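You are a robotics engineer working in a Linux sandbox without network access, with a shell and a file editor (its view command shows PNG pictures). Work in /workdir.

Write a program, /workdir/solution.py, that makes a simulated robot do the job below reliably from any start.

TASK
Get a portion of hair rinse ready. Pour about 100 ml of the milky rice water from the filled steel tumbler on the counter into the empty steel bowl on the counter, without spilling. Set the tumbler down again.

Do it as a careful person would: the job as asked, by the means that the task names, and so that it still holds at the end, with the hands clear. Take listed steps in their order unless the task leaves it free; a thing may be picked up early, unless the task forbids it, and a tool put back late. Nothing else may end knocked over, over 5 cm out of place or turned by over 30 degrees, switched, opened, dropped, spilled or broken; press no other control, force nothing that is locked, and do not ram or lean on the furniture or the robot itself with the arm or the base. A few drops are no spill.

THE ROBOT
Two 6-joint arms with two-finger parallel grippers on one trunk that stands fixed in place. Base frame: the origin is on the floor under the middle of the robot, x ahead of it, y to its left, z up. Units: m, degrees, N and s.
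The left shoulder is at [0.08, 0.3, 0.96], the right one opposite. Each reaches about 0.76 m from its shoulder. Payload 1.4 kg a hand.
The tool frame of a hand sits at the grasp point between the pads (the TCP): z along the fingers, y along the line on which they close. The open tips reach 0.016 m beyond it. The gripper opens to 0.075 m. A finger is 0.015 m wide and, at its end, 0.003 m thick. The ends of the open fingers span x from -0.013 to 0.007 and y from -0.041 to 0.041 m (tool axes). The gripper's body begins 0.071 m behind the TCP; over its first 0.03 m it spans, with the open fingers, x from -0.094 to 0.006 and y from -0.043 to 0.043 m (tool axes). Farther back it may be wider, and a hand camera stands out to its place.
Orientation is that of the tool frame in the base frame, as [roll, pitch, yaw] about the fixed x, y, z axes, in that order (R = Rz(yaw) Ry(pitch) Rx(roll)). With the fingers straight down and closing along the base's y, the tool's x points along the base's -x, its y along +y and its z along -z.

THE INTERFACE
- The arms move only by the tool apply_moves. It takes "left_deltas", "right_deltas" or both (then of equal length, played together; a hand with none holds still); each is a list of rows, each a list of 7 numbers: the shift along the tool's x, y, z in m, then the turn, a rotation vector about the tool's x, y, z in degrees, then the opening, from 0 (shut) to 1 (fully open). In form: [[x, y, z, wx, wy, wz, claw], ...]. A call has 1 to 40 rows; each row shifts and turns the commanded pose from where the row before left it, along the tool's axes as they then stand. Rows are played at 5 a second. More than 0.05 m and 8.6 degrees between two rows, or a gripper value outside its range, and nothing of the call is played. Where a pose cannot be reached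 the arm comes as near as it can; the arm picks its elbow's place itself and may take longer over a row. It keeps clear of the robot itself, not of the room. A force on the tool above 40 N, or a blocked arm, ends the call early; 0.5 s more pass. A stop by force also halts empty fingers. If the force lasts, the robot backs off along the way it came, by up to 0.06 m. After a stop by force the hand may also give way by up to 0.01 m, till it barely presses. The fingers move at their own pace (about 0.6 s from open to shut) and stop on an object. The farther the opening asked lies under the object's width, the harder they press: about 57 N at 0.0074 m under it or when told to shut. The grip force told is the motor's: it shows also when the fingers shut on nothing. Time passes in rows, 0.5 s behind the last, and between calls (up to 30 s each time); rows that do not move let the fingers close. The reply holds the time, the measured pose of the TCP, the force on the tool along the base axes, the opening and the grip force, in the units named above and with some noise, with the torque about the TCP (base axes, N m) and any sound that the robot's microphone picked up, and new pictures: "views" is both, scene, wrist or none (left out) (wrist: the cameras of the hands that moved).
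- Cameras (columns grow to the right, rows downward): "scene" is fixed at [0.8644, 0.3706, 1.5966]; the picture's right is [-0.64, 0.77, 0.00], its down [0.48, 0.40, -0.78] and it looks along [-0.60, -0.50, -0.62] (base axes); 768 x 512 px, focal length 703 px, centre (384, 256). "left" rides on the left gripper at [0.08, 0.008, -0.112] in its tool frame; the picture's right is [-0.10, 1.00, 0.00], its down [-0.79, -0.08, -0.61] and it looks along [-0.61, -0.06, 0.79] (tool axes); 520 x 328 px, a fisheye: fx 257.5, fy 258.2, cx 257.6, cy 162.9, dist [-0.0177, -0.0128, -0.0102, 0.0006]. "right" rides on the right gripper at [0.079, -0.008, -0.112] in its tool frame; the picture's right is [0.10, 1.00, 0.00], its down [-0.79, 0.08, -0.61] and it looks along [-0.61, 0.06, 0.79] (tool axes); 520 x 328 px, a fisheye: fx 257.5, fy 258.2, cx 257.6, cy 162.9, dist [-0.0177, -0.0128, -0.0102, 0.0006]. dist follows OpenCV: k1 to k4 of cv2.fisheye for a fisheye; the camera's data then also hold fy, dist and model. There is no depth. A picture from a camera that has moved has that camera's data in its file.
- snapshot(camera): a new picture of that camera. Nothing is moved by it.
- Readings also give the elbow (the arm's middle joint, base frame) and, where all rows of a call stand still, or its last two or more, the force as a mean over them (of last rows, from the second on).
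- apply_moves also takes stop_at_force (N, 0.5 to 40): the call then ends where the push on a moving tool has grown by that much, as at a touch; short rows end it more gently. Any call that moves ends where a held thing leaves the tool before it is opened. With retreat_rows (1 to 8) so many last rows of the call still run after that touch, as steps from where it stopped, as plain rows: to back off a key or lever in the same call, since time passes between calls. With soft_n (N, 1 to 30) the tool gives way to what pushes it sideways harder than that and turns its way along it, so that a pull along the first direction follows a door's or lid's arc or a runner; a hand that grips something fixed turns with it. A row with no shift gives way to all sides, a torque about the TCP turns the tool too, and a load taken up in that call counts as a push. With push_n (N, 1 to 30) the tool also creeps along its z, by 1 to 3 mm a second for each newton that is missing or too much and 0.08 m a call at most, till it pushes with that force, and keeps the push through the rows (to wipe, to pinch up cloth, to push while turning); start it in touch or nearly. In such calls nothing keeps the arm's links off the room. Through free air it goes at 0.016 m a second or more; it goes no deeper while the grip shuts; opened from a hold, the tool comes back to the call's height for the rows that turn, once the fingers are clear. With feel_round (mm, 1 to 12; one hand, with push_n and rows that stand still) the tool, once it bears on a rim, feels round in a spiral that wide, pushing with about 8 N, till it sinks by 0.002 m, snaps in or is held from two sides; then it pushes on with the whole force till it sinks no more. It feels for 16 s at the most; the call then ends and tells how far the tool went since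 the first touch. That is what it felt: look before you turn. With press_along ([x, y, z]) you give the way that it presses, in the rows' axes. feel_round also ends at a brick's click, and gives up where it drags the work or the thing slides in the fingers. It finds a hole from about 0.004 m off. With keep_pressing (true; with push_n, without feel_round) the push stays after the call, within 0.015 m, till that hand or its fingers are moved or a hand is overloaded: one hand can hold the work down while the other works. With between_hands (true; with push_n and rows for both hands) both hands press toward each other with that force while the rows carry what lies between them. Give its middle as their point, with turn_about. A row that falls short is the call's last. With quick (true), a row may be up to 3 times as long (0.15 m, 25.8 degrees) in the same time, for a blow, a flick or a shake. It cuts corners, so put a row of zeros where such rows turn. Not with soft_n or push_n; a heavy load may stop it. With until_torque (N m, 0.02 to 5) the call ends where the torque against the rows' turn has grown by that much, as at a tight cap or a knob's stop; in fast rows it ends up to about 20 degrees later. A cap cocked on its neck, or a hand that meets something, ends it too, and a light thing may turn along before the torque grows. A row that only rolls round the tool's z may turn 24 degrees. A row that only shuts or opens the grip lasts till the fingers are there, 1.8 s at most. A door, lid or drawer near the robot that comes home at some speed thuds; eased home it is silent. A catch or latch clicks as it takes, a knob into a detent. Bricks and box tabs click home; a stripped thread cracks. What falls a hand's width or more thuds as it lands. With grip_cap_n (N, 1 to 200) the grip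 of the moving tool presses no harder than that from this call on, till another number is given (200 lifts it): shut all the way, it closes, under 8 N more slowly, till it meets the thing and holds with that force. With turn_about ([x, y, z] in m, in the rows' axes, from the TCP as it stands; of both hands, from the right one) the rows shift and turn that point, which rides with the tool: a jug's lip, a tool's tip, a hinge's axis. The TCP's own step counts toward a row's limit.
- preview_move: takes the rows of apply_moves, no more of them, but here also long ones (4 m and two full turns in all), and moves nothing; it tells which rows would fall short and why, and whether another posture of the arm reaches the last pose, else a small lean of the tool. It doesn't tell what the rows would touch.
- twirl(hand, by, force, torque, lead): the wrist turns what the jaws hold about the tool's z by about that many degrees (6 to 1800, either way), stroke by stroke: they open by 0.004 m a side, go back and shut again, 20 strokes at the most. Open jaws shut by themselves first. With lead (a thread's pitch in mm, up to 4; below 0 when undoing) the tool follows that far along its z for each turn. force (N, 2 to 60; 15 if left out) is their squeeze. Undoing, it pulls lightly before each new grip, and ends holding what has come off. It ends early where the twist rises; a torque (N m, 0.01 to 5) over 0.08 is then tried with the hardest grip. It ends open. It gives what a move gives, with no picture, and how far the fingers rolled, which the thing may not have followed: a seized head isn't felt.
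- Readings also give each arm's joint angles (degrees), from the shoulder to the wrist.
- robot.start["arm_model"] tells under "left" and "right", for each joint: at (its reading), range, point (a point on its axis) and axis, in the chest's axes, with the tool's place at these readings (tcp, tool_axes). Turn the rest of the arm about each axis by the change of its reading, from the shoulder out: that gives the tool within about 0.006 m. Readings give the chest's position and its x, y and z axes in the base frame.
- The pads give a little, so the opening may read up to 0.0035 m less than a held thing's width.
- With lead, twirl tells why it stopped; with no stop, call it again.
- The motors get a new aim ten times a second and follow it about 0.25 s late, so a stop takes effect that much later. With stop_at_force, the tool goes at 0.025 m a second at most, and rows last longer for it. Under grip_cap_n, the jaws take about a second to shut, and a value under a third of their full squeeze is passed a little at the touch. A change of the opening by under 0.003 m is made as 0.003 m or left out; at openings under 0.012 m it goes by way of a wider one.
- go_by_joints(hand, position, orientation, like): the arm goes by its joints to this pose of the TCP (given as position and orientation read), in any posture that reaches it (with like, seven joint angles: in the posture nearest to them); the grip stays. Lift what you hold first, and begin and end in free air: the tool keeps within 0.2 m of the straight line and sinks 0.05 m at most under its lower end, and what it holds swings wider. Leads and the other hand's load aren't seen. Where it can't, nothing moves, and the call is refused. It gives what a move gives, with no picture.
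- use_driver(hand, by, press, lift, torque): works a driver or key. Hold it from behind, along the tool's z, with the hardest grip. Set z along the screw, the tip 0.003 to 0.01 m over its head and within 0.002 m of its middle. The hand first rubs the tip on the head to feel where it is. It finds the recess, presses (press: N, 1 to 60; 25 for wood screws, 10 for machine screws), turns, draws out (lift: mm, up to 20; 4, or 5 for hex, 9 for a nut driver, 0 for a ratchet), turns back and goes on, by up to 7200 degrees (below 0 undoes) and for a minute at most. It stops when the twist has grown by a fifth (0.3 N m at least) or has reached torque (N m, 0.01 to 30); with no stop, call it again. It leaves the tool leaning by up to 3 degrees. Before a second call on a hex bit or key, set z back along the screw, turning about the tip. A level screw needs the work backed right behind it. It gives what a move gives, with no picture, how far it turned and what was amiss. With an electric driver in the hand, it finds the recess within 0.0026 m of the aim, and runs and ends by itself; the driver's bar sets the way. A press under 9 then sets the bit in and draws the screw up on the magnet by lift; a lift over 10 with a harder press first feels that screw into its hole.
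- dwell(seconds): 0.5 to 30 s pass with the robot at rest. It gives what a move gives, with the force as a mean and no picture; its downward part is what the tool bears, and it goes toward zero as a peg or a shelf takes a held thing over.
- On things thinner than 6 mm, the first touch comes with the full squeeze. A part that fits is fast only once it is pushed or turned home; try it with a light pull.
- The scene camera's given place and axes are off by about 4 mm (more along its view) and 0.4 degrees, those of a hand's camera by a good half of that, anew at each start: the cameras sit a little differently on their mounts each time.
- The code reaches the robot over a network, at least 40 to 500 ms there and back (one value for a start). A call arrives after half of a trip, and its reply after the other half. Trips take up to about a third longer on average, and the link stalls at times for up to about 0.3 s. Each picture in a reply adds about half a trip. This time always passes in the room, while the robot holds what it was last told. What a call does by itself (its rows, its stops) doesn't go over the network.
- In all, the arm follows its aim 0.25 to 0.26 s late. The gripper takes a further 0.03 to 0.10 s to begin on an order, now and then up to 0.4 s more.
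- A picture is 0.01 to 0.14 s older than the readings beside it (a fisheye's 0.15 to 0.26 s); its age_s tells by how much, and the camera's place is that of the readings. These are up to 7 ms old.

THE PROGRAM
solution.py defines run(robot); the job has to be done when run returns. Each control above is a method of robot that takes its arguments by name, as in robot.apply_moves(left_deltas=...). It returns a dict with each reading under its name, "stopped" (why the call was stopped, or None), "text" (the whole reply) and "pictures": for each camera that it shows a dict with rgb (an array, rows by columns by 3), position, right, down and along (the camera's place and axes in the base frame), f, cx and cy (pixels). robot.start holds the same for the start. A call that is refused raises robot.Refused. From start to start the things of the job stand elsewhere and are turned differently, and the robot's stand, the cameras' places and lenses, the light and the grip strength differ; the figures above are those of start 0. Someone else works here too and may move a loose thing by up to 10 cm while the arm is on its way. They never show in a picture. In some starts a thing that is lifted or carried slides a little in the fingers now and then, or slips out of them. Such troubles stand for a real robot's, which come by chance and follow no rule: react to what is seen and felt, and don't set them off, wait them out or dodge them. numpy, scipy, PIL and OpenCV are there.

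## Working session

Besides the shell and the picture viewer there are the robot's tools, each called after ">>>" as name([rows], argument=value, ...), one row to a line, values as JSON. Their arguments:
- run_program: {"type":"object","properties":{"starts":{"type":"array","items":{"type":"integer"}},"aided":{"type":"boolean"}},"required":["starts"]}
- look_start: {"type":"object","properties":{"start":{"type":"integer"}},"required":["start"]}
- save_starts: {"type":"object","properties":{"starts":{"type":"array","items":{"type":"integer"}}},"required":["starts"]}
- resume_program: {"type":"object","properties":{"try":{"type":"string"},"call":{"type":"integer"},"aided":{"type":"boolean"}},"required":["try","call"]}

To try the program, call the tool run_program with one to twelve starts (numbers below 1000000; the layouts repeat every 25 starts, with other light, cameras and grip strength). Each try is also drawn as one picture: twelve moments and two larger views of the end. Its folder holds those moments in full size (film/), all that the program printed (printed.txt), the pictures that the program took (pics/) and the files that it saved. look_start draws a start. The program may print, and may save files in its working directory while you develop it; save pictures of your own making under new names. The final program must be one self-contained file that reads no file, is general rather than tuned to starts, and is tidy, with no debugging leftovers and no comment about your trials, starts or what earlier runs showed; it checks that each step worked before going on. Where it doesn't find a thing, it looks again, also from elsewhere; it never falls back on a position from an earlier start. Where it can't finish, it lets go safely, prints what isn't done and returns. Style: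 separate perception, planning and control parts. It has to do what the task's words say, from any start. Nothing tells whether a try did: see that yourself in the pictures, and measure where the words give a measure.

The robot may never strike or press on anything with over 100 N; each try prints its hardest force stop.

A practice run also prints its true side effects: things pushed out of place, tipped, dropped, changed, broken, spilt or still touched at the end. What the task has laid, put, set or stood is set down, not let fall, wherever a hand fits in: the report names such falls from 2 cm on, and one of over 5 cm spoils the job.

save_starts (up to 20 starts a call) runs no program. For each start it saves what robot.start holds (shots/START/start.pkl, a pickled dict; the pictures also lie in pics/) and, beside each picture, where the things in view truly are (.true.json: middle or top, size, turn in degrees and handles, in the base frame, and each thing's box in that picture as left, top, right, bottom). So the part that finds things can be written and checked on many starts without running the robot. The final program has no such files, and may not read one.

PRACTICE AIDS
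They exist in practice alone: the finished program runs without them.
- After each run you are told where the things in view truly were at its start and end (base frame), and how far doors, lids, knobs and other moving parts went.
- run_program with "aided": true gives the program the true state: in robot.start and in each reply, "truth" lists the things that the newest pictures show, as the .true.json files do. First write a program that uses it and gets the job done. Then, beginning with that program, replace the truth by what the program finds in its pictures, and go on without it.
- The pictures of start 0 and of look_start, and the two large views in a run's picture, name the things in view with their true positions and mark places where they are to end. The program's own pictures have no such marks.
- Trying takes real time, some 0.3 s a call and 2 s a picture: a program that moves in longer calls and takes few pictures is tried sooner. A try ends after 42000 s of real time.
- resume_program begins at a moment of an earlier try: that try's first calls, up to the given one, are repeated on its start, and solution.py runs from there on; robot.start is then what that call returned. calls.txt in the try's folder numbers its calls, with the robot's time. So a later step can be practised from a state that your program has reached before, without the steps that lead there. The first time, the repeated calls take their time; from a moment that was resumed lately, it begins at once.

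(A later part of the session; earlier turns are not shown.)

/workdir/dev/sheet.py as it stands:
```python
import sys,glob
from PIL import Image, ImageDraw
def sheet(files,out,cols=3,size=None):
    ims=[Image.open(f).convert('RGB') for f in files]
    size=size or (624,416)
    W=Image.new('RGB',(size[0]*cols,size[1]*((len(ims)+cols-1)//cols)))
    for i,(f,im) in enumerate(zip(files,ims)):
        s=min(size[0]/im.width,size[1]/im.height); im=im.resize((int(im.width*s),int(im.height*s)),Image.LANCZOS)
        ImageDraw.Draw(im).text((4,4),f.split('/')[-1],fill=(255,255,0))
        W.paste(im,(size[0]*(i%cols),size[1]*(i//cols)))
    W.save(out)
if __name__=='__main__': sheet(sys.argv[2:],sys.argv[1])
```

```bash
cd /workdir; for s in 0 20 3; do echo == $s; head -36 runs/005_start$s/printed.txt | cut -c1-170; done; ls runs/005_start0/pics/*.png | xargs -n1 basename | tr '\n' ' '
```

```text
== 0
params 60 0.02 0 10
up right t 2.2 err [-0.8  0.  -3.9] [ 0.  1. -0.] F [0.3, 0.0, -1.8] w 0.0751 0.1 q [-0.3, 2.2, 0.0, 101.1, 77.4, 90.3, -0.2] None
ready right t 3.1 err [-0.1 -0.4 -1.6] [-0.26  0.4  -0.05] q [-0.5, -10.5, 0.0, 88.5, 72.3, 90.0, -0.4] [ -0.5 -10.6  88.4  72.2  89.7  -0.5]
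up left t 5.3 err [-1.3  0.3 -4.6] [-0.   0.8  0.1] F [-0.1, -0.2, -2.4] w 0.0751 0.0 q [-0.3, 2.0, 0.0, 101.4, 76.8, 90.5, -0.2] None
ready left t 6.2 err [-0.3 -0.4 -1.7] [0.  0.5 0. ] q [-0.5, -10.5, 0.0, 88.5, 72.4, 89.8, -0.4] [ -0.6 -10.6  88.4  72.2  89.7  -0.5]
lookB left t 10.4 err [-1.0507  3.1643  2.6581] [-0.24 -0.32  0.53] F [-2.6, 2.4, -1.0] w 0.0751 0.1 q [37.3, 31.6, 0.0, 56.2, 69.4, 90.1, 0.2] None
  locate [-4.2542 -8.4472  4.197 ] [6.3414 0.3692 0.    ] 0.9666666666666667 0.09043301519238234
obs left t 13.1 err [ 0.4856  0.2245 -0.726 ] [0.49 0.38 0.26] F [2.3, -1.3, 0.6] w 0.0751 0.1 q [37.6, -16.9, 0.0, 112.5, 45.1, 90.3, 0.1] None
lookB right t 16.9 err [-0.1888 -1.0018  1.4639] [ 0.25 -0.44 -0.57] F [-3.9, -4.0, -2.4] w 0.0751 0.1 q [40.3, 20.1, 0.0, 70.7, 68.4, 90.3, 0.5] None
  locate [ 67.6255 -55.4406   2.7332] [-0.1895  2.8099  0.    ] 0.8333333333333334 0.13196534040910426
lookT right t 19.6 err [-1.5624  0.6146  1.279 ] [ 0.09 -0.5   0.34] F [-5.2, -1.6, -3.0] w 0.0751 0.1 q [20.7, 27.9, 0.0, 55.9, 73.4, 90.1, -0.2] None
  locate [1.4353 3.3853 4.2101] [0.5854 3.057  0.    ] 0.8583333333333333 0.17131531490707802
look2 right t 22.1 err [ 1.1942  0.1203 -1.9015] [-0.25  0.66  0.07] F [2.2, 0.7, 1.4] w 0.0751 0.1 q [21.0, -8.9, 0.0, 112.5, 27.2, 90.3, 0.3] None
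  locate [ 0.5739 -0.2133  7.5819] [-1.3478  2.7466  0.    ] 0.8333333333333334 0.16285327411113037
pre1 right t 23.9 err [ 0.5111  0.2121 -0.4819] [-0.23  0.49 -0.09] F [1.8, 1.5, 1.1] w 0.0751 0.1 q [20.4, -24.0, 0.0, 141.7, -2.2, 89.9, 0.2] None
pre2 right t 25.5 err [1.5633 1.4528 3.9181] [ 0.04 -0.26  0.01] F [-0.6, 0.1, 2.4] w 0.0751 0.1 q [20.5, -14.2, 0.0, 148.7, -19.8, 90.0, 0.2] None
in right t 27.7 err [-3.4645 -1.2314 -3.3639] [-0.22  0.33 -0.08] F [-4.1, -1.2, 0.4] w 0.0751 0.0 q [20.2, 0.9, 0.0, 139.4, -24.6, 89.7, 0.1] None
in err [-5.0278 -2.6842 -7.2819]
close right t 29.8 err [-3.1645 -0.8314 -2.8639] [-0.13  0.47 -0.01] F [-4.0, -0.2, -0.5] w 0.0607 56.6 q [20.2, 0.8, 0.0, 139.2, -24.4, 89.5, 0.2] None
lift right t 33.0 err [ -6.3645  -2.8314 -23.2639] [-1.34  3.86 -0.01] F [0.0, 0.7, -5.4] w 0.0607 57.0 q [20.1, -7.2, 0.0, 123.7, 2.8, 89.5, 0.2] None
hp 55 [np.float64(0.087), np.float64(0.109), np.float64(0.105), np.float64(0.092), np.float64(0.078)]
over right t 35.8 err [ -5.2516  -7.1463 -12.5892] [-1.31  2.52 -1.35] F [-3.7, -1.1, -3.2] w 0.0607 57.1 q [20.0, 12.0, 0.0, 105.0, 6.1, 61.1, -17.7] None
t25 right t 38.8 err [ -7.1635  -5.7508 -15.2506] [-0.68  3.12 -0.19] F [-3.8, -2.6, -3.6] w 0.0607 56.6 q [25.5, 12.3, 0.0, 102.8, 11.1, 77.8, -36.4] None
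tilt52 right t 42.0 err [-5.2544 -4.6377 -9.1357] [-0.44  2.49 -0.18] F [0.2, -0.4, 0.1] w 0.0607 57.0 q [33.8, 14.0, 0.0, 101.7, 11.5, 103.2, -52.3] None
   read tilt 52.055837529130585 pos err [1.9091 1.1131 6.1149]
tilt60 right t 43.6 err [-3.9304 -3.218  -8.4994] [-0.49  2.31 -0.03] F [2.7, 1.6, -0.1] w 0.0607 56.1 q [36.2, 15.5, 0.0, 102.3, 9.2, 110.3, -57.1] None
   read tilt 60.16187580887541 pos err [3.233  2.5328 6.7512]
tilt67 right t 47.4 err [-3.6941 -3.0826 -7.091 ] [-0.63  2.15  0.22] F [0.2, -0.6, 0.5] w 0.0607 55.9 q [38.3, 16.9, 0.0, 103.4, 6.3, 116.4, -61.8] None
   read tilt 67.33698768354327 pos err [3.4693 2.6682 8.1597]
tilt55 right t 51.7 err [ -4.2338  -0.4819 -18.3362] [-1.44  2.24  0.33] F [-0.5, 0.3, -3.7] w 0.0607 56.0 q [35.2, 15.6, 0.0, 102.7, 9.1, 106.4, -54.8] None
   read tilt 56.01800465496055 pos err [ 2.9297  5.2689 -3.0856]
tilt50 right t 55.5 err [ -4.6258  -0.9989 -17.8913] [-1.56  2.19  0.4 ] F [-0.1, 0.7, -3.8] w 0.0607 55.7 q [33.7, 14.8, 0.0, 102.3, 10.4, 102.0, -52.0] None
   read tilt 51.14759243671482 pos err [ 2.5376  4.7519 -2.6406]
back right t 59.0 err [-3.9151 -1.6971 -4.1398] [-1.21  1.4  -0.24] F [-0.7, 0.3, 0.9] w 0.0607 55.4 q [20.9, 13.2, 0.0, 106.4, -0.2, 61.0, -18.8] None
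home right t 61.8 err [-0.8645  0.7686 -9.1639] [-0.87  1.58  0.26] F [2.9, 1.8, -0.6] w 0.0607 55.4 q [20.3, -6.9, 0.0, 124.3, -0.4, 89.5, -0.2] None
down right t 64.6 err [-4.4645 -0.2314 -3.9639] [-0.76  1.41  0.25] F [-0.2, 1.0, 1.8] w 0.0607 56.1 q [20.4, -2.6, 0.0, 135.2, -15.7, 89.6, -0.1] None
== 20
params 45 0.02 0.02 10
up right t 2.2 err [-0.5  0.  -3.2] [-0.   0.8 -0. ] F [-0.2, -0.1, -2.1] w 0.075 0.1 q [-0.1, 2.1, 0.0, 101.2, 78.3, 90.3, -0.3] None
ready right t 3.1 err [-0.3 -0.1 -0.2] [-0.09 -0.2  -0.05] q [-0.3, -10.9, 0.0, 88.7, 72.0, 90.0, -0.3] [ -0.4 -10.6  88.4  72.2  89.8  -0.3]
up left t 5.2 err [-1.5  0.1 -2.9] [ 0.01  0.8  -0.  ] F [0.0, -0.9, -1.8] w 0.075 0.1 q [0.3, 2.0, 0.0, 101.1, 77.7, 90.4, -0.2] None
ready left t 6.1 err [ 0.2 -0.5 -0.2] [-0.  -0.1 -0.2] q [0.1, -10.8, 0.0, 88.6, 72.1, 90.0, -0.1] [  0.  -10.6  88.4  72.2  90.    0. ]
lookB left t 9.5 err [-0.4191  3.4263  1.7128] [-0.04 -0.31  0.59] F [-5.0, 2.7, -3.3] w 0.075 0.0 q [24.0, 29.2, 0.0, 59.1, 74.1, 90.1, 0.2] None
  locate [-3.5797  2.4395 -1.2781] [ 2.1773 -1.3935  0.    ] 0.8166666666666667 0.09727314097988947
obs left t 12.2 err [ 1.9764 -0.1328  0.374 ] [-0.02  0.34 -0.07] F [2.1, 0.1, 1.7] w 0.075 0.1 q [24.0, -25.3, 0.0, 117.5, 48.0, 89.6, -0.2] None
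lookB right t 17.1 err [ 0.071  -3.6457  2.9964] [ 0.35 -0.21 -0.7 ] F [-1.8, -3.3, -0.6] w 0.075 0.1 q [47.0, 37.6, 0.0, 40.8, 68.9, 90.2, 0.4] None
  locate [ 5.6468 -3.9422 -6.7806] [ 1.4533 -1.7749  0.    ] 0.9916666666666667 0.11983744320250286
lookT right t 20.4 err [ 1.9532  0.2759 -4.421 ] [-0.11  0.5  -0.02] F [1.5, 1.7, 0.6] w 0.075 0.0 q [23.4, 30.7, 0.0, 52.7, 74.7, 89.9, 0.0] None
  locate [ 5.3872 -4.1758 -7.5777] [ 0.8962 -1.7782  0.    ] 1.0 0.10220403170053052
look2 right t 22.8 err [-0.3689 -0.3147 -2.4137] [-0.16  0.69 -0.2 ] F [3.5, 1.9, 2.4] w 0.075 0.0 q [22.3, -8.3, 0.0, 114.7, 24.3, 89.2, -0.6] None
  locate [  8.7092  -1.0451 -11.2208] [ 1.2241 -1.5822  0.    ] 0.9666666666666667 0.18108651922630453
pre1 right t 24.5 err [ 1.0623  0.5915 -0.3792] [-0.19  0.41 -0.13] F [3.0, 0.2, 1.4] w 0.075 0.0 q [22.7, -17.5, 0.0, 138.3, -0.5, 89.7, -0.7] None
pre2 right t 26.0 err [1.6019 0.9207 4.2208] [ 0.09 -0.22 -0.23] F [-0.1, -0.2, 2.4] w 0.075 0.0 q [22.8, -8.1, 0.0, 144.5, -16.7, 89.8, -0.6] None
in right t 28.2 err [-5.1378 -1.742  -1.8584] [-0.04  0.55 -0.22] F [-3.3, 0.6, 0.4] w 0.075 0.1 q [22.8, 5.7, 0.0, 134.4, -19.3, 89.5, -0.6] None
in err [-6.7397 -2.6627 -6.0792]
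close right t 30.2 err [-4.1378 -1.442  -1.3584] [-0.04  0.55 -0.22] F [-3.8, -0.8, 0.5] w 0.0614 59.6 q [22.7, 5.8, 0.0, 134.1, -19.2, 89.5, -0.7] None
lift right t 33.4 err [ -8.1378  -2.342  -22.9584] [-1.47  3.85  0.06] F [-0.3, -0.1, -4.4] w 0.0614 60.2 q [22.8, -1.8, 0.0, 119.5, 6.6, 89.4, -0.8] None
hp 85 [np.float64(0.063), np.float64(0.044), np.float64(0.041), np.float64(0.042), np.float64(0.037)]
over right t 37.8 err [ -2.3485  -6.6813 -11.4784] [-1.96  1.86 -0.97] F [-4.6, -2.8, -3.2] w 0.0614 59.8 q [34.4, 36.8, 0.0, 66.5, 32.1, 48.4, -30.0] None
t25 right t 40.8 err [ -4.5932  -6.3004 -10.7798] [-1.42  2.19 -0.75] F [-1.0, -0.5, -1.9] w 0.0614 60.0 q [39.4, 37.9, 0.0, 62.1, 40.5, 67.8, -46.7] None
tilt52 right t 43.9 err [-5.9321 -4.2593 -8.8475] [-0.7   2.51 -0.25] F [-3.8, -5.7, -4.1] w 0.0614 59.7 q [46.9, 40.1, 0.0, 59.7, 43.9, 92.9, -58.4] None
   read tilt 51.25141084721044 pos err [-1.3389  2.0411  1.9323]
tilt60 right t 45.4 err [-4.8089 -4.002  -6.3053] [-0.6   2.15 -0.28] F [-1.6, -2.9, -1.0] w 0.0614 59.8 q [49.3, 40.8, 0.0, 59.9, 43.2, 100.8, -61.5] None
   read tilt 59.41082612372822 pos err [-0.2157  2.2984  4.4745]
tilt67 right t 49.1 err [-4.589  -3.8559 -9.6717] [-0.65  2.17 -0.08] F [-4.4, -6.6, -2.7] w 0.0613 59.4 q [51.3, 41.8, 0.0, 59.8, 42.9, 107.3, -64.2] None
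   read tilt 66.43843429806697 pos err [0.0042 2.4445 1.1082]
tilt55 right t 53.4 err [ -4.0958   2.5782 -15.3905] [-1.33  1.26  0.73] F [2.3, 5.1, -0.2] w 0.0613 58.9 q [48.4, 41.3, 0.0, 60.1, 42.0, 96.6, -60.7] None
   read tilt 55.568044009223506 pos err [ 0.4974  8.8786 -4.6107]
tilt50 right t 57.1 err [ -3.9578   0.9713 -15.97  ] [-1.5   1.55  0.61] F [4.1, 4.3, -1.2] w 0.0613 59.1 q [46.7, 40.8, 0.0, 60.0, 42.5, 91.7, -58.7] None
   read tilt 50.501952254937116 pos err [ 0.6354  7.2717 -5.1902]
back right t 60.6 err [ -2.6418  -1.3817 -16.3582] [-2.05  1.59 -0.23] F [5.9, 3.9, 0.0] w 0.0613 58.8 q [35.1, 38.2, 0.0, 69.6, 25.5, 48.0, -31.1] None
home right t 65.1 err [ -3.6378   1.358  -10.7584] [-0.95  1.89  0.65] F [2.6, 3.7, -0.7] w 0.0613 59.4 q [23.0, -1.6, 0.0, 120.2, 3.7, 89.2, -1.2] None
down right t 67.9 err [-6.6378  0.758  -5.5584] [-0.78  1.53  0.65] F [0.0, 0.2, 1.5] w 0.0613 59.2 q [23.1, 2.9, 0.0, 130.7, -11.8, 89.3, -1.2] None
== 3
params 60 0.0 0.0 20
up right t 2.2 err [-0.8  0.8 -3.6] [ 0.19  0.7  -0.1 ] F [0.2, 0.1, -2.2] w 0.075 0.0 q [-15.9, 1.4, 0.0, 101.8, 77.3, 90.4, -16.3] None
ready right t 3.2 err [-0.2 -0.1 -2.4] [-0.35  0.4   0.2 ] q [-18.1, -7.7, 0.0, 86.1, 73.1, 81.4, -16.2] [-18.4  -7.7  85.8  73.1  80.9 -16.1]
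up left t 5.4 err [-1.   1.9 -4.6] [ 0.2  0.9 -0. ] F [1.1, 0.3, -1.9] w 0.075 0.1 q [10.9, 1.8, 0.0, 101.6, 77.4, 90.3, 11.1] None
ready left t 6.4 err [-0.2 -0.4 -0.4] [-0.52 -0.   -0.2 ] q [12.6, -9.4, 0.0, 87.4, 72.5, 95.8, 11.1] [12.9 -9.2 87.2 72.6 96.4 11.2]
lookB left t 9.4 err [-0.1258  2.8197  2.3128] [ 0.   -0.58  0.65] F [-4.0, 4.0, -2.9] w 0.075 0.1 q [29.4, 24.1, 0.0, 66.5, 71.6, 90.4, 0.4] None
  locate [-0.7964  1.7503 -0.069 ] [ 3.3046 -1.6054  0.    ] 0.8333333333333334 0.09601554094870188
obs left t 12.2 err [ 1.6318 -0.6054  0.874 ] [0.2  0.35 0.05] F [2.1, -0.4, 2.6] w 0.075 0.1 q [29.5, -29.1, 0.0, 119.3, 50.1, 90.0, 0.0] None
lookB right t 17.5 err [ 2.7134 -1.9647  2.7639] [ 0.53 -0.61 -0.59] F [-3.2, -4.5, -4.6] w 0.075 0.1 q [47.6, 33.8, 0.0, 50.0, 75.1, 90.2, 0.2] None
  locate [ 0.0243  0.6853 -2.2751] [-0.7674 -0.6014  0.    ] 1.0 0.12998182355267757
lookT right t 21.0 err [-0.0534  1.6897 -4.7041] [-0.39  0.61  0.3 ] F [-1.5, 0.2, -1.7] w 0.075 0.1 q [17.6, 22.3, 0.0, 64.6, 76.5, 90.2, 0.0] None
  locate [ 2.3327 -0.6083 -3.68  ] [-0.3575  0.2287  0.    ] 1.0 0.1398024555112003
look2 right t 24.0 err [0.4742 0.5566 0.8887] [ 0.01  0.42 -0.09] F [1.6, 2.0, 2.1] w 0.075 0.0 q [17.0, -21.2, 0.0, 122.8, 28.8, 89.8, 0.0] None
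  locate [ 4.8139  1.6376 -4.3882] [0.095  0.9666 0.    ] 1.0 0.11828837760484372
pre1 right t 25.9 err [0.2341 0.3845 0.6882] [ 0.26  0.28 -0.03] F [2.4, -0.8, 2.0] w 0.075 0.0 q [17.4, -36.0, 0.0, 148.5, 4.8, 90.2, 0.0] None
pre2 right t 27.5 err [1.8085 0.6372 5.0882] [ 0.36 -0.21 -0.02] F [0.6, -0.7, 2.5] w 0.075 0.0 q [17.4, -25.9, 0.0, 156.6, -13.9, 90.3, 0.0] None
in right t 29.8 err [-4.6852 -0.6144 -3.8237] [0.04 0.84 0.02] F [-2.6, -1.6, -0.2] w 0.075 0.0 q [17.6, -7.9, 0.0, 148.9, -22.9, 90.5, -0.2] None
in err [-6.4938 -1.2517 -8.9118]
close right t 31.9 err [-3.2852 -0.6144 -3.5237] [ 0.01  0.62 -0.06] F [-4.1, -1.6, 1.0] w 0.0602 60.0 q [17.6, -7.6, 0.0, 148.7, -23.1, 90.6, -0.2] None
lift right t 35.0 err [ -7.8852  -2.5144 -21.4237] [-1.02  3.75  0.04] F [-0.3, -0.7, -4.1] w 0.0602 59.5 q [17.5, -17.1, 0.0, 132.5, 5.8, 90.5, -0.3] None
hp 70 [np.float64(0.089), np.float64(0.107), np.float64(0.105), np.float64(0.092), np.float64(0.077)]
over right t 39.9 err [ -3.7147  -7.4359 -13.3516] [-1.99  2.25 -0.99] F [-4.5, -3.7, -3.8] w 0.0602 60.2 q [36.1, 18.5, 0.0, 96.1, 11.8, 62.1, -18.4] None
t25 right t 42.9 err [ -6.8481  -6.7101 -14.8173] [-1.62  2.66 -0.31] F [-1.2, -2.5, -2.2] w 0.0602 59.7 q [41.5, 18.5, 0.0, 94.2, 16.2, 79.8, -36.5] None
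tilt52 right t 44.8 err [ -6.6159  -5.2654 -10.2438] [-1.23  2.58 -0.05] F [-1.8, -2.5, -0.6] w 0.0602 59.5 q [48.9, 20.4, 0.0, 92.9, 17.0, 103.4, -52.3] None
   read tilt 51.74491352379372 pos err [0.2323 1.4446 4.5735]
tilt60 right t 46.4 err [-3.8237 -3.0137 -6.2309] [-0.77  2.03  0.19] F [1.6, 1.4, 1.2] w 0.0602 60.0 q [51.1, 21.6, 0.0, 93.4, 14.5, 110.2, -57.3] None
   read tilt 59.74940238326966 pos err [3.0245 3.6964 8.5864]
tilt67 right t 50.4 err [-2.4815 -2.4365 -5.3249] [-0.41  1.62  0.41] F [-1.4, -2.9, -0.6] w 0.0601 59.0 q [52.8, 22.8, 0.0, 94.9, 10.8, 116.0, -61.9] None
   read tilt 66.73741442948793 pos err [4.3667 4.2735 9.4924]
tilt55 right t 54.3 err [ -4.005   -2.8784 -20.8268] [-2.42  1.96  0.22] F [0.0, -0.3, -4.3] w 0.0601 59.2 q [50.0, 22.3, 0.0, 93.8, 14.6, 106.8, -55.0] None
   read tilt 56.043282696641796 pos err [ 2.8431  3.8317 -6.0095]
tilt50 right t 58.1 err [ -2.9572  -1.7353 -17.0454] [-1.97  1.86  0.13] F [-0.2, 0.6, -3.1] w 0.0601 59.8 q [48.5, 21.6, 0.0, 92.6, 16.1, 102.4, -51.9] None
   read tilt 50.769921176444235 pos err [ 3.8909  4.9748 -2.228 ]
back right t 61.8 err [-2.3629 -2.2459 -5.2689] [-1.63  0.99 -0.14] F [0.5, 0.8, 1.0] w 0.0601 59.2 q [36.7, 19.7, 0.0, 97.5, 5.3, 62.1, -19.4] None
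home right t 66.8 err [-1.5852  0.6856 -5.7237] [-0.45  1.1   0.21] F [2.7, 1.4, -0.5] w 0.0601 58.8 q [17.7, -17.0, 0.0, 133.1, 2.4, 90.6, -0.6] None
down right t 69.7 err [-4.7852 -0.4144 -5.4237] [-0.53  1.49  0.2 ] F [-0.4, 1.4, 1.4] w 0.0601 59.0 q [17.7, -11.6, 0.0, 144.7, -14.1, 90.6, -0.5] None
000_left.png 000_right.png 000_scene.png 006_left.png 009_right.png 011_right.png 012_right.png 015_right.png 016_right.png 018_right.png 019_right.png 022_right.png 024_right.png 024_scene.png 025_left.png 026_right.png 026_scene.png 027_left.png 028_right.png 029_left.png 030_right.png 032_left.png 033_right.png 033_scene.png 034_left.png 045_right.png 046_right.png 050_right.png 053_left.png 053_scene.png 
```

```bash
cd /workdir; for s in 0 20 3; do (cd runs/005_start$s/pics; python3 ../../../dev/sheet.py ../../../dev/v$s.png 022_right.png 024_right.png 025_left.png 026_right.png 027_left.png 028_right.png 033_right.png 050_right.png 053_left.png); done
```

```text
Traceback (most recent call last):
  File "/workdir/runs/005_start20/pics/../../../dev/sheet.py", line 12, in <module>
    if __name__=='__main__': sheet(sys.argv[2:],sys.argv[1])
                             ~~~~~^^^^^^^^^^^^^^^^^^^^^^^^^^
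  File "/workdir/runs/005_start20/pics/../../../dev/sheet.py", line 4, in sheet
    ims=[Image.open(f).convert('RGB') for f in files]
         ~~~~~~~~~~^^^
FileNotFoundError: [Errno 2] No such file or directory: '022_right.png'
Traceback (most recent call last):
  File "/workdir/runs/005_start3/pics/../../../dev/sheet.py", line 12, in <module>
    if __name__=='__main__': sheet(sys.argv[2:],sys.argv[1])
                             ~~~~~^^^^^^^^^^^^^^^^^^^^^^^^^^
  File "/workdir/runs/005_start3/pics/../../../dev/sheet.py", line 4, in sheet
    ims=[Image.open(f).convert('RGB') for f in files]
         ~~~~~~~~~~^^^
FileNotFoundError: [Errno 2] No such file or directory: '050_right.png'
```

View /workdir/dev/v3.png

```text
The path /workdir/dev/v3.png does not exist. Please provide a valid path.
```

View /workdir/dev/v20.png

```text
The path /workdir/dev/v20.png does not exist. Please provide a valid path.
```

View /workdir/dev/v0.png

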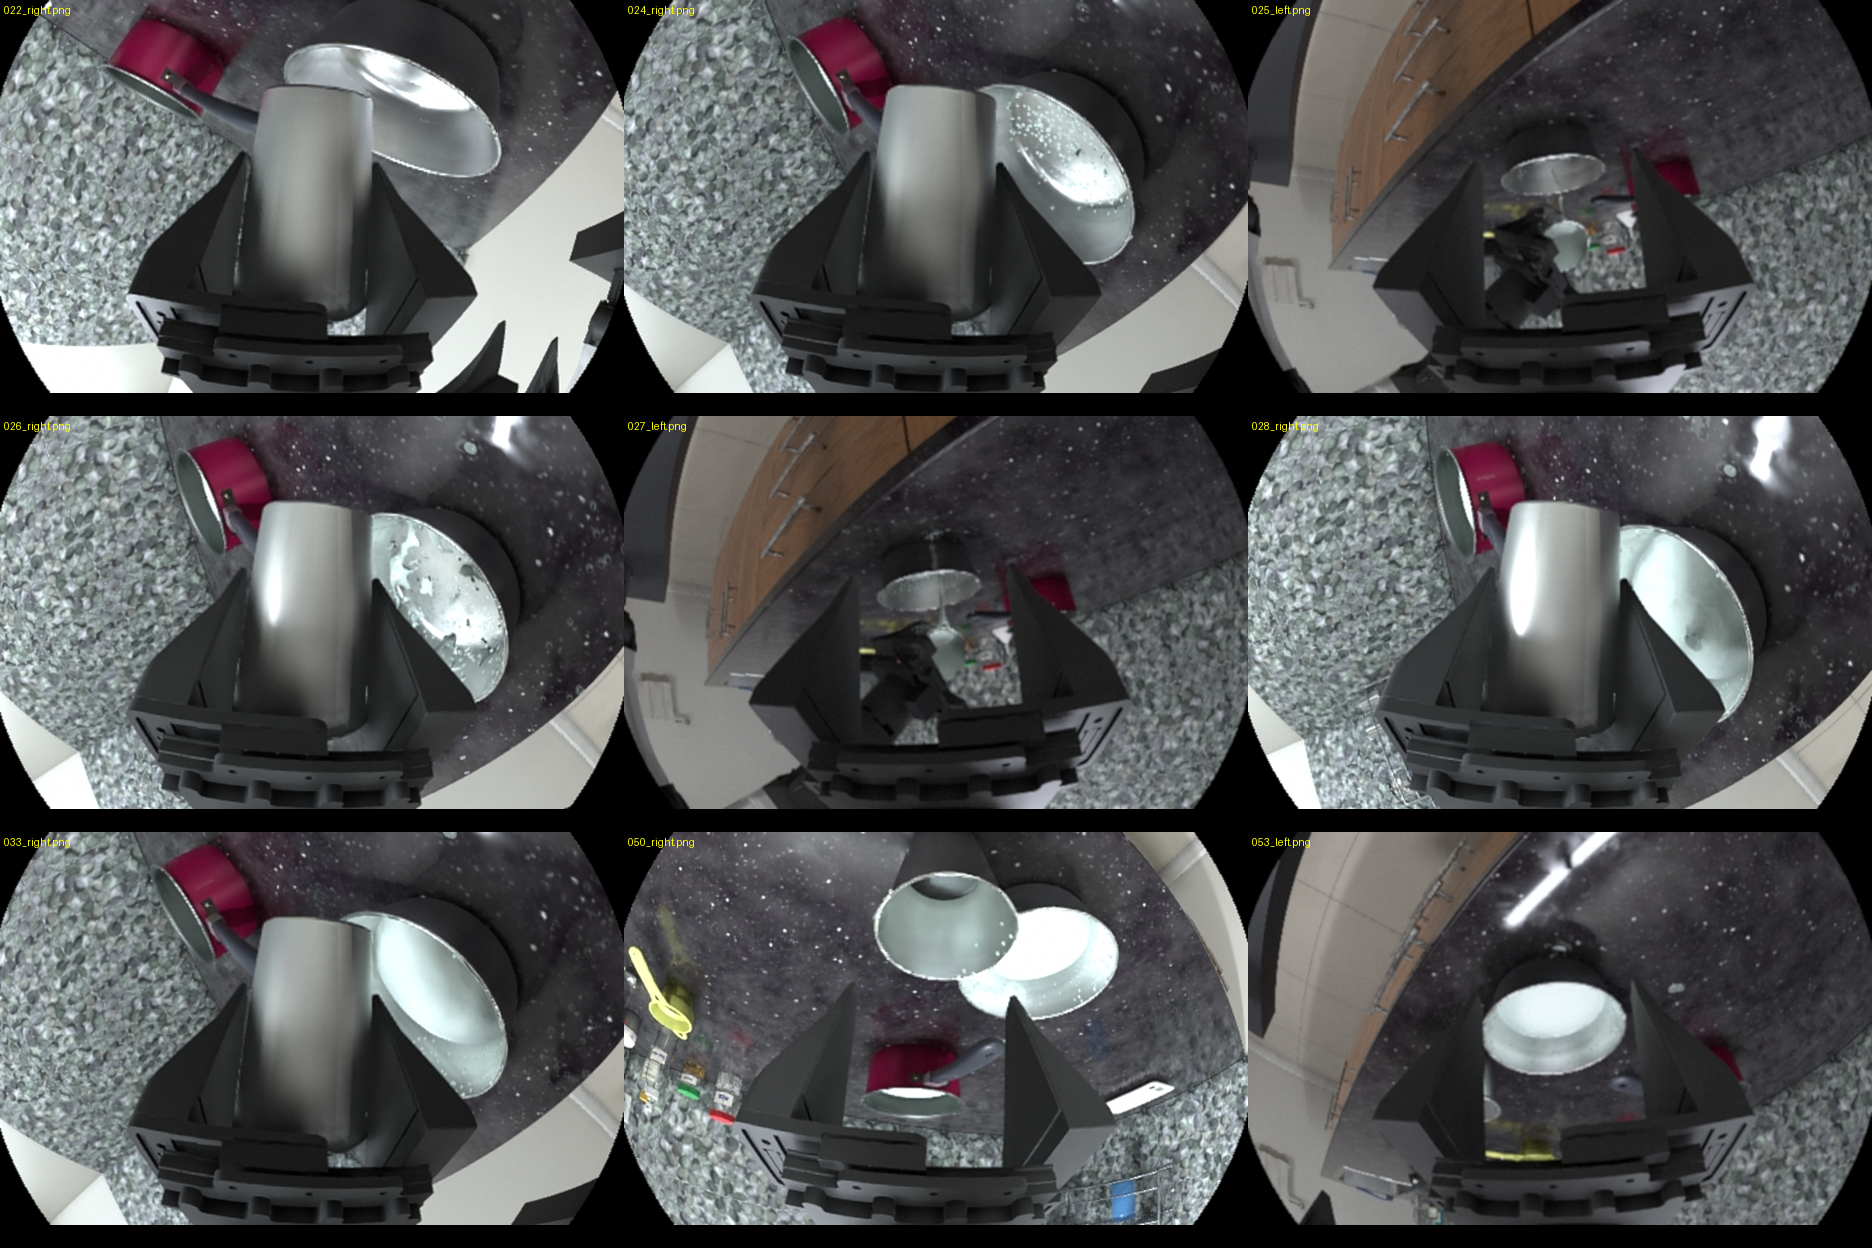

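```bash
cd /workdir; ls; ls dev runs; cat dev/kin.py dev/per.py
```

```text
dev
pics
runs
shots
solution.py
start0
dev:
crop_b.png
crop_t.png
crops.py
exp1.py
exp2.py
exp3.py
explib.py
feas.py
kin.py
per.py
sheet.py
sheet0.png
sheet10.png
sheet20.png
sheet30.png
t_err.py
t_fing.py
t_prof.py
t_rad.py
t_scene.py
table.py
v.png
v0.png
v2.png
zoom.py

runs:
003_start0
003_start4
004_start4
005_start0
005_start20
005_start3
import numpy as np
from scipy.spatial.transform import Rotation as Rot
def unit(v): v=np.asarray(v,float); return v/np.linalg.norm(v)
def rot(axis,deg): return Rot.from_rotvec(unit(axis)*np.radians(deg)).as_matrix()
def rpy(o): return Rot.from_euler('xyz',o,degrees=True).as_matrix()
def fk(start,side,q):
    m=start['arm_model'][side]; c=np.array(start['chest position'])
    R=np.eye(3); t=np.zeros(3); pts=[]
    for a,p,at,qq in zip(m['axis'],m['point'],m['at'],q):
        p=np.array(p); pts.append(R@p+t+c)
        if np.linalg.norm(a)<.5: continue
        Q=rot(a,qq-at); t=R@(p-Q@p)+t; R=R@Q
    return R@np.array(m['tcp'])+t+c, R@np.array(m['tool_axes']).T, pts
R0=np.array([[0,0,1.],[0,1,0],[-1,0,0]])
LO=np.array([-148,-88,2,-88,2,-118.]); HI=np.array([173,118,175,88,178,118.])
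def ik(side,p,R):
    sg=1 if side=='right' else -1
    p=np.asarray(p,float); R=np.asarray(R,float)
    W=p-0.166*R[...,2]-0.044*R[...,0]-np.array([0.06,-0.3*sg,0.96])
    yaw=np.arctan2(W[...,1],W[...,0]); r=np.hypot(W[...,0],W[...,1])-0.02
    c,s=np.cos(yaw),np.sin(yaw)
    def loc(v): return c*v[...,0]+s*v[...,1], -s*v[...,0]+c*v[...,1], v[...,2]
    zx,zy,zz=loc(R[...,2])
    phi=np.arctan2(-zz,zx); sw=np.arcsin(np.clip(zy,-1,1))
    xx,xy,xz=loc(R[...,0]); yx,yy,yz=loc(R[...,1])
    ux,uz=np.sin(phi),np.cos(phi)
    roll=np.arctan2(yx*ux+yz*uz,-(xx*ux+xz*uz))
    a=r-0.074*np.cos(phi); b=W[...,2]+0.074*np.sin(phi)
    L1,L2=0.264,np.hypot(.245,.06); d=np.hypot(a,b)
    bend=np.arccos(np.clip((d*d-L1*L1-L2*L2)/(2*L1*L2),-1,1))
    q2=np.arctan2(a,b)-np.arctan2(L2*np.sin(bend),L1+L2*np.cos(bend))
    q3=bend+np.arctan2(.06,.245)
    q4=phi-q2-q3+np.pi/2
    q=np.degrees(np.stack([sg*yaw,q2,q3,q4,np.pi/2-sg*sw,sg*roll],-1))
    return q,L1+L2-d
def hand(heading,pitch): return rot([0,0,1],heading)@rot([0,1,0],pitch)@R0
import cv2
import numpy as np
from scipy import ndimage
from scipy.optimize import least_squares
from scipy.spatial.transform import Rotation as Rot
class View:
    def __init__(s,pic):
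        s.rgb=np.asarray(pic['rgb']); s.pos=np.array(pic['position'],float)
        A=np.column_stack([pic['right'],pic['down'],pic['along']]); u,_,v=np.linalg.svd(A); s.axes=u@v
        s.f=np.array([pic['f'],pic.get('fy',pic['f'])]); s.c=np.array([pic['cx'],pic['cy']])-.5
        s.dist=pic.get('dist')
        s.grey=cv2.cvtColor(s.rgb,cv2.COLOR_RGB2GRAY).astype(np.float32)
        s.log=np.log(s.grey+20)
    def project(s,P):
        q=(np.asarray(P)-s.pos)@s.axes
        if s.dist is None: return q[...,:2]/np.maximum(q[...,2:],1e-3)*s.f+s.c
        r=np.maximum(np.hypot(q[...,0],q[...,1]),1e-9); t=np.arctan2(r,q[...,2]); t=np.minimum(t,1.3); t2=t*t; k=s.dist
        td=t*(1+t2*(k[0]+t2*(k[1]+t2*(k[2]+t2*k[3]))))
        return q[...,:2]*(td/r)[...,None]*s.f+s.c
    def rays(s,uv):
        m=(np.asarray(uv,float)-s.c)/s.f
        if s.dist is None: q=np.concatenate([m,np.ones_like(m[...,:1])],-1)
        else:
            td=np.maximum(np.hypot(m[...,0],m[...,1]),1e-9); t=td.copy(); k=s.dist
            for _ in range(8): t2=t*t; t=td/(1+t2*(k[0]+t2*(k[1]+t2*(k[2]+t2*k[3]))))
            q=np.concatenate([m*(np.sin(t)/td)[...,None],np.cos(t)[...,None]],-1)
        q=q@s.axes.T; return q/np.linalg.norm(q,axis=-1,keepdims=True)
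    def sample(s,img,uv,order=1):
        return ndimage.map_coordinates(img,[uv[...,1],uv[...,0]],order=order,mode='nearest')
def ring(c,r,n=72,normal=(0,0,1)):
    nz=np.asarray(normal,float); nz=nz/np.linalg.norm(nz); a=np.cross([0,1,0],nz) if abs(nz[1])<.9 else np.cross(nz,[1,0,0]); a/=np.linalg.norm(a); b=np.cross(nz,a)
    t=np.linspace(0,2*np.pi,n,endpoint=False)[:,None]
    return np.asarray(c)+r*(np.cos(t)*a+np.sin(t)*b)
def ring_map(v,z,r,box,step=.0015):
    xs=np.arange(box[0]-r,box[1]+r,step); ys=np.arange(box[2]-r,box[3]+r,step)
    X,Y=np.meshgrid(xs,ys,indexing='ij'); uv=v.project(np.stack([X,Y,np.full_like(X,z)],-1)).astype(np.float32)
    w=cv2.remap(v.log,uv[...,0],uv[...,1],cv2.INTER_LINEAR,borderMode=cv2.BORDER_REPLICATE)
    w=cv2.GaussianBlur(w,(0,0),.8)
    gx,gy=np.gradient(w); m=np.hypot(gx,gy)+.03; gx/=m; gy/=m
    k=int(r/step)+4; I,J=np.mgrid[-k:k+1,-k:k+1]; d=np.hypot(I,J)+1e-9
    K=np.exp(-.5*((d-r/step-.6)/.7)**2); K/=K.sum()
    S=-(cv2.filter2D(gx,-1,(K*I/d).astype(np.float32))+cv2.filter2D(gy,-1,(K*J/d).astype(np.float32)))
    return S,xs,ys
def peaks(S,xs,ys,n=4):
    m=(S==ndimage.maximum_filter(S,15)); i,j=np.nonzero(m); o=np.argsort(-S[i,j])[:n]
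    return [(float(S[i[a],j[a]]),xs[i[a]],ys[j[a]]) for a in o]
def normals(v,c,r,n,N):
    P=ring(c,r,N,n); uv=v.project(P); t=np.roll(uv,-1,0)-np.roll(uv,1,0); t/=np.linalg.norm(t,axis=1,keepdims=True)+1e-9
    nn=np.stack([t[:,1],-t[:,0]],1)
    if np.mean(np.sum(nn*(uv-uv.mean(0)),1))<0: nn=-nn
    return uv,nn
def inside(v,uv,m=2):
    h,w=v.grey.shape; return (uv[...,0]>m)&(uv[...,0]<w-1-m)&(uv[...,1]>m)&(uv[...,1]<h-1-m)
def rim_edges(v,c,r,n,reach,N=120):
    uv,nn=normals(v,c,r,n,N); s=np.arange(-reach-1,reach+1.01,.25); t=np.stack([-nn[:,1],nn[:,0]],1)
    prof=sum(v.sample(v.grey,uv[:,None]+nn[:,None]*s[None,:,None]+t[:,None]*o) for o in(-1,0,1))/3
    g=-ndimage.gaussian_filter1d(prof,2,axis=1,order=1)*4
    lg=g/(ndimage.gaussian_filter1d(prof,4,axis=1)+30)
    w=lg*np.exp(-.5*(s/reach)**2); w[:,:4]=w[:,-4:]=-1
    k=w.argmax(1); i=np.arange(N)
    for _ in range(3): k=np.clip(k+(g[i,k+1]>g[i,k])*1-(g[i,k-1]>g[i,k])*1,1,len(s)-2)
    a,b,cc=g[i,k-1],g[i,k],g[i,k+1]; off=s[k]+.25*np.clip(.5*(a-cc)/np.minimum(a-2*b+cc,-1e-6),-1,1)
    good=(lg[i,k]>.04)&inside(v,uv)
    return uv+nn*off[:,None],nn,good
def tilt(a): return Rot.from_rotvec([a[0],a[1],0]).apply([0,0,1.])
def fit_rim(v,c,r,reaches=(8,5,3,2,1.5),free_tilt=True,N=120):
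    x=np.r_[c,0,0.]
    for reach in reaches:
        e,nn,good=rim_edges(v,x[:3],r,tilt(x[3:]),reach,N)
        def res(x): return np.r_[np.sum((v.project(ring(x[:3],r,N,tilt(x[3:])))-e)*nn,1)[good],x[3:]*(3 if free_tilt else 1e4)]
        sol=least_squares(res,x,loss='cauchy',f_scale=reach/4,x_scale=[.001]*3+[.01]*2); x=sol.x
    d=sol.fun[:-2]
    return x[:3],tilt(x[3:]),np.sum(np.abs(d)<.7)/N,np.median(np.abs(d))
def find_rim(v,z,r,box,tilts=(0,)):
    out=[]
    mid=np.array([(box[0]+box[1])/2,(box[2]+box[3])/2,z]); ax=np.cross(mid-v.pos,[0,0,1.]); ax/=np.linalg.norm(ax); A=v.axes
    for t in tilts:
        Q=Rot.from_rotvec(ax*np.radians(t)).as_matrix(); v.axes=Q@A
        for sc,x,y in peaks(*ring_map(v,z,r,box),2): out.append((sc,v.pos+Q.T@(np.array([x,y,z])-v.pos),t))
    v.axes=A
    return sorted(out,key=lambda a:-a[0])
```

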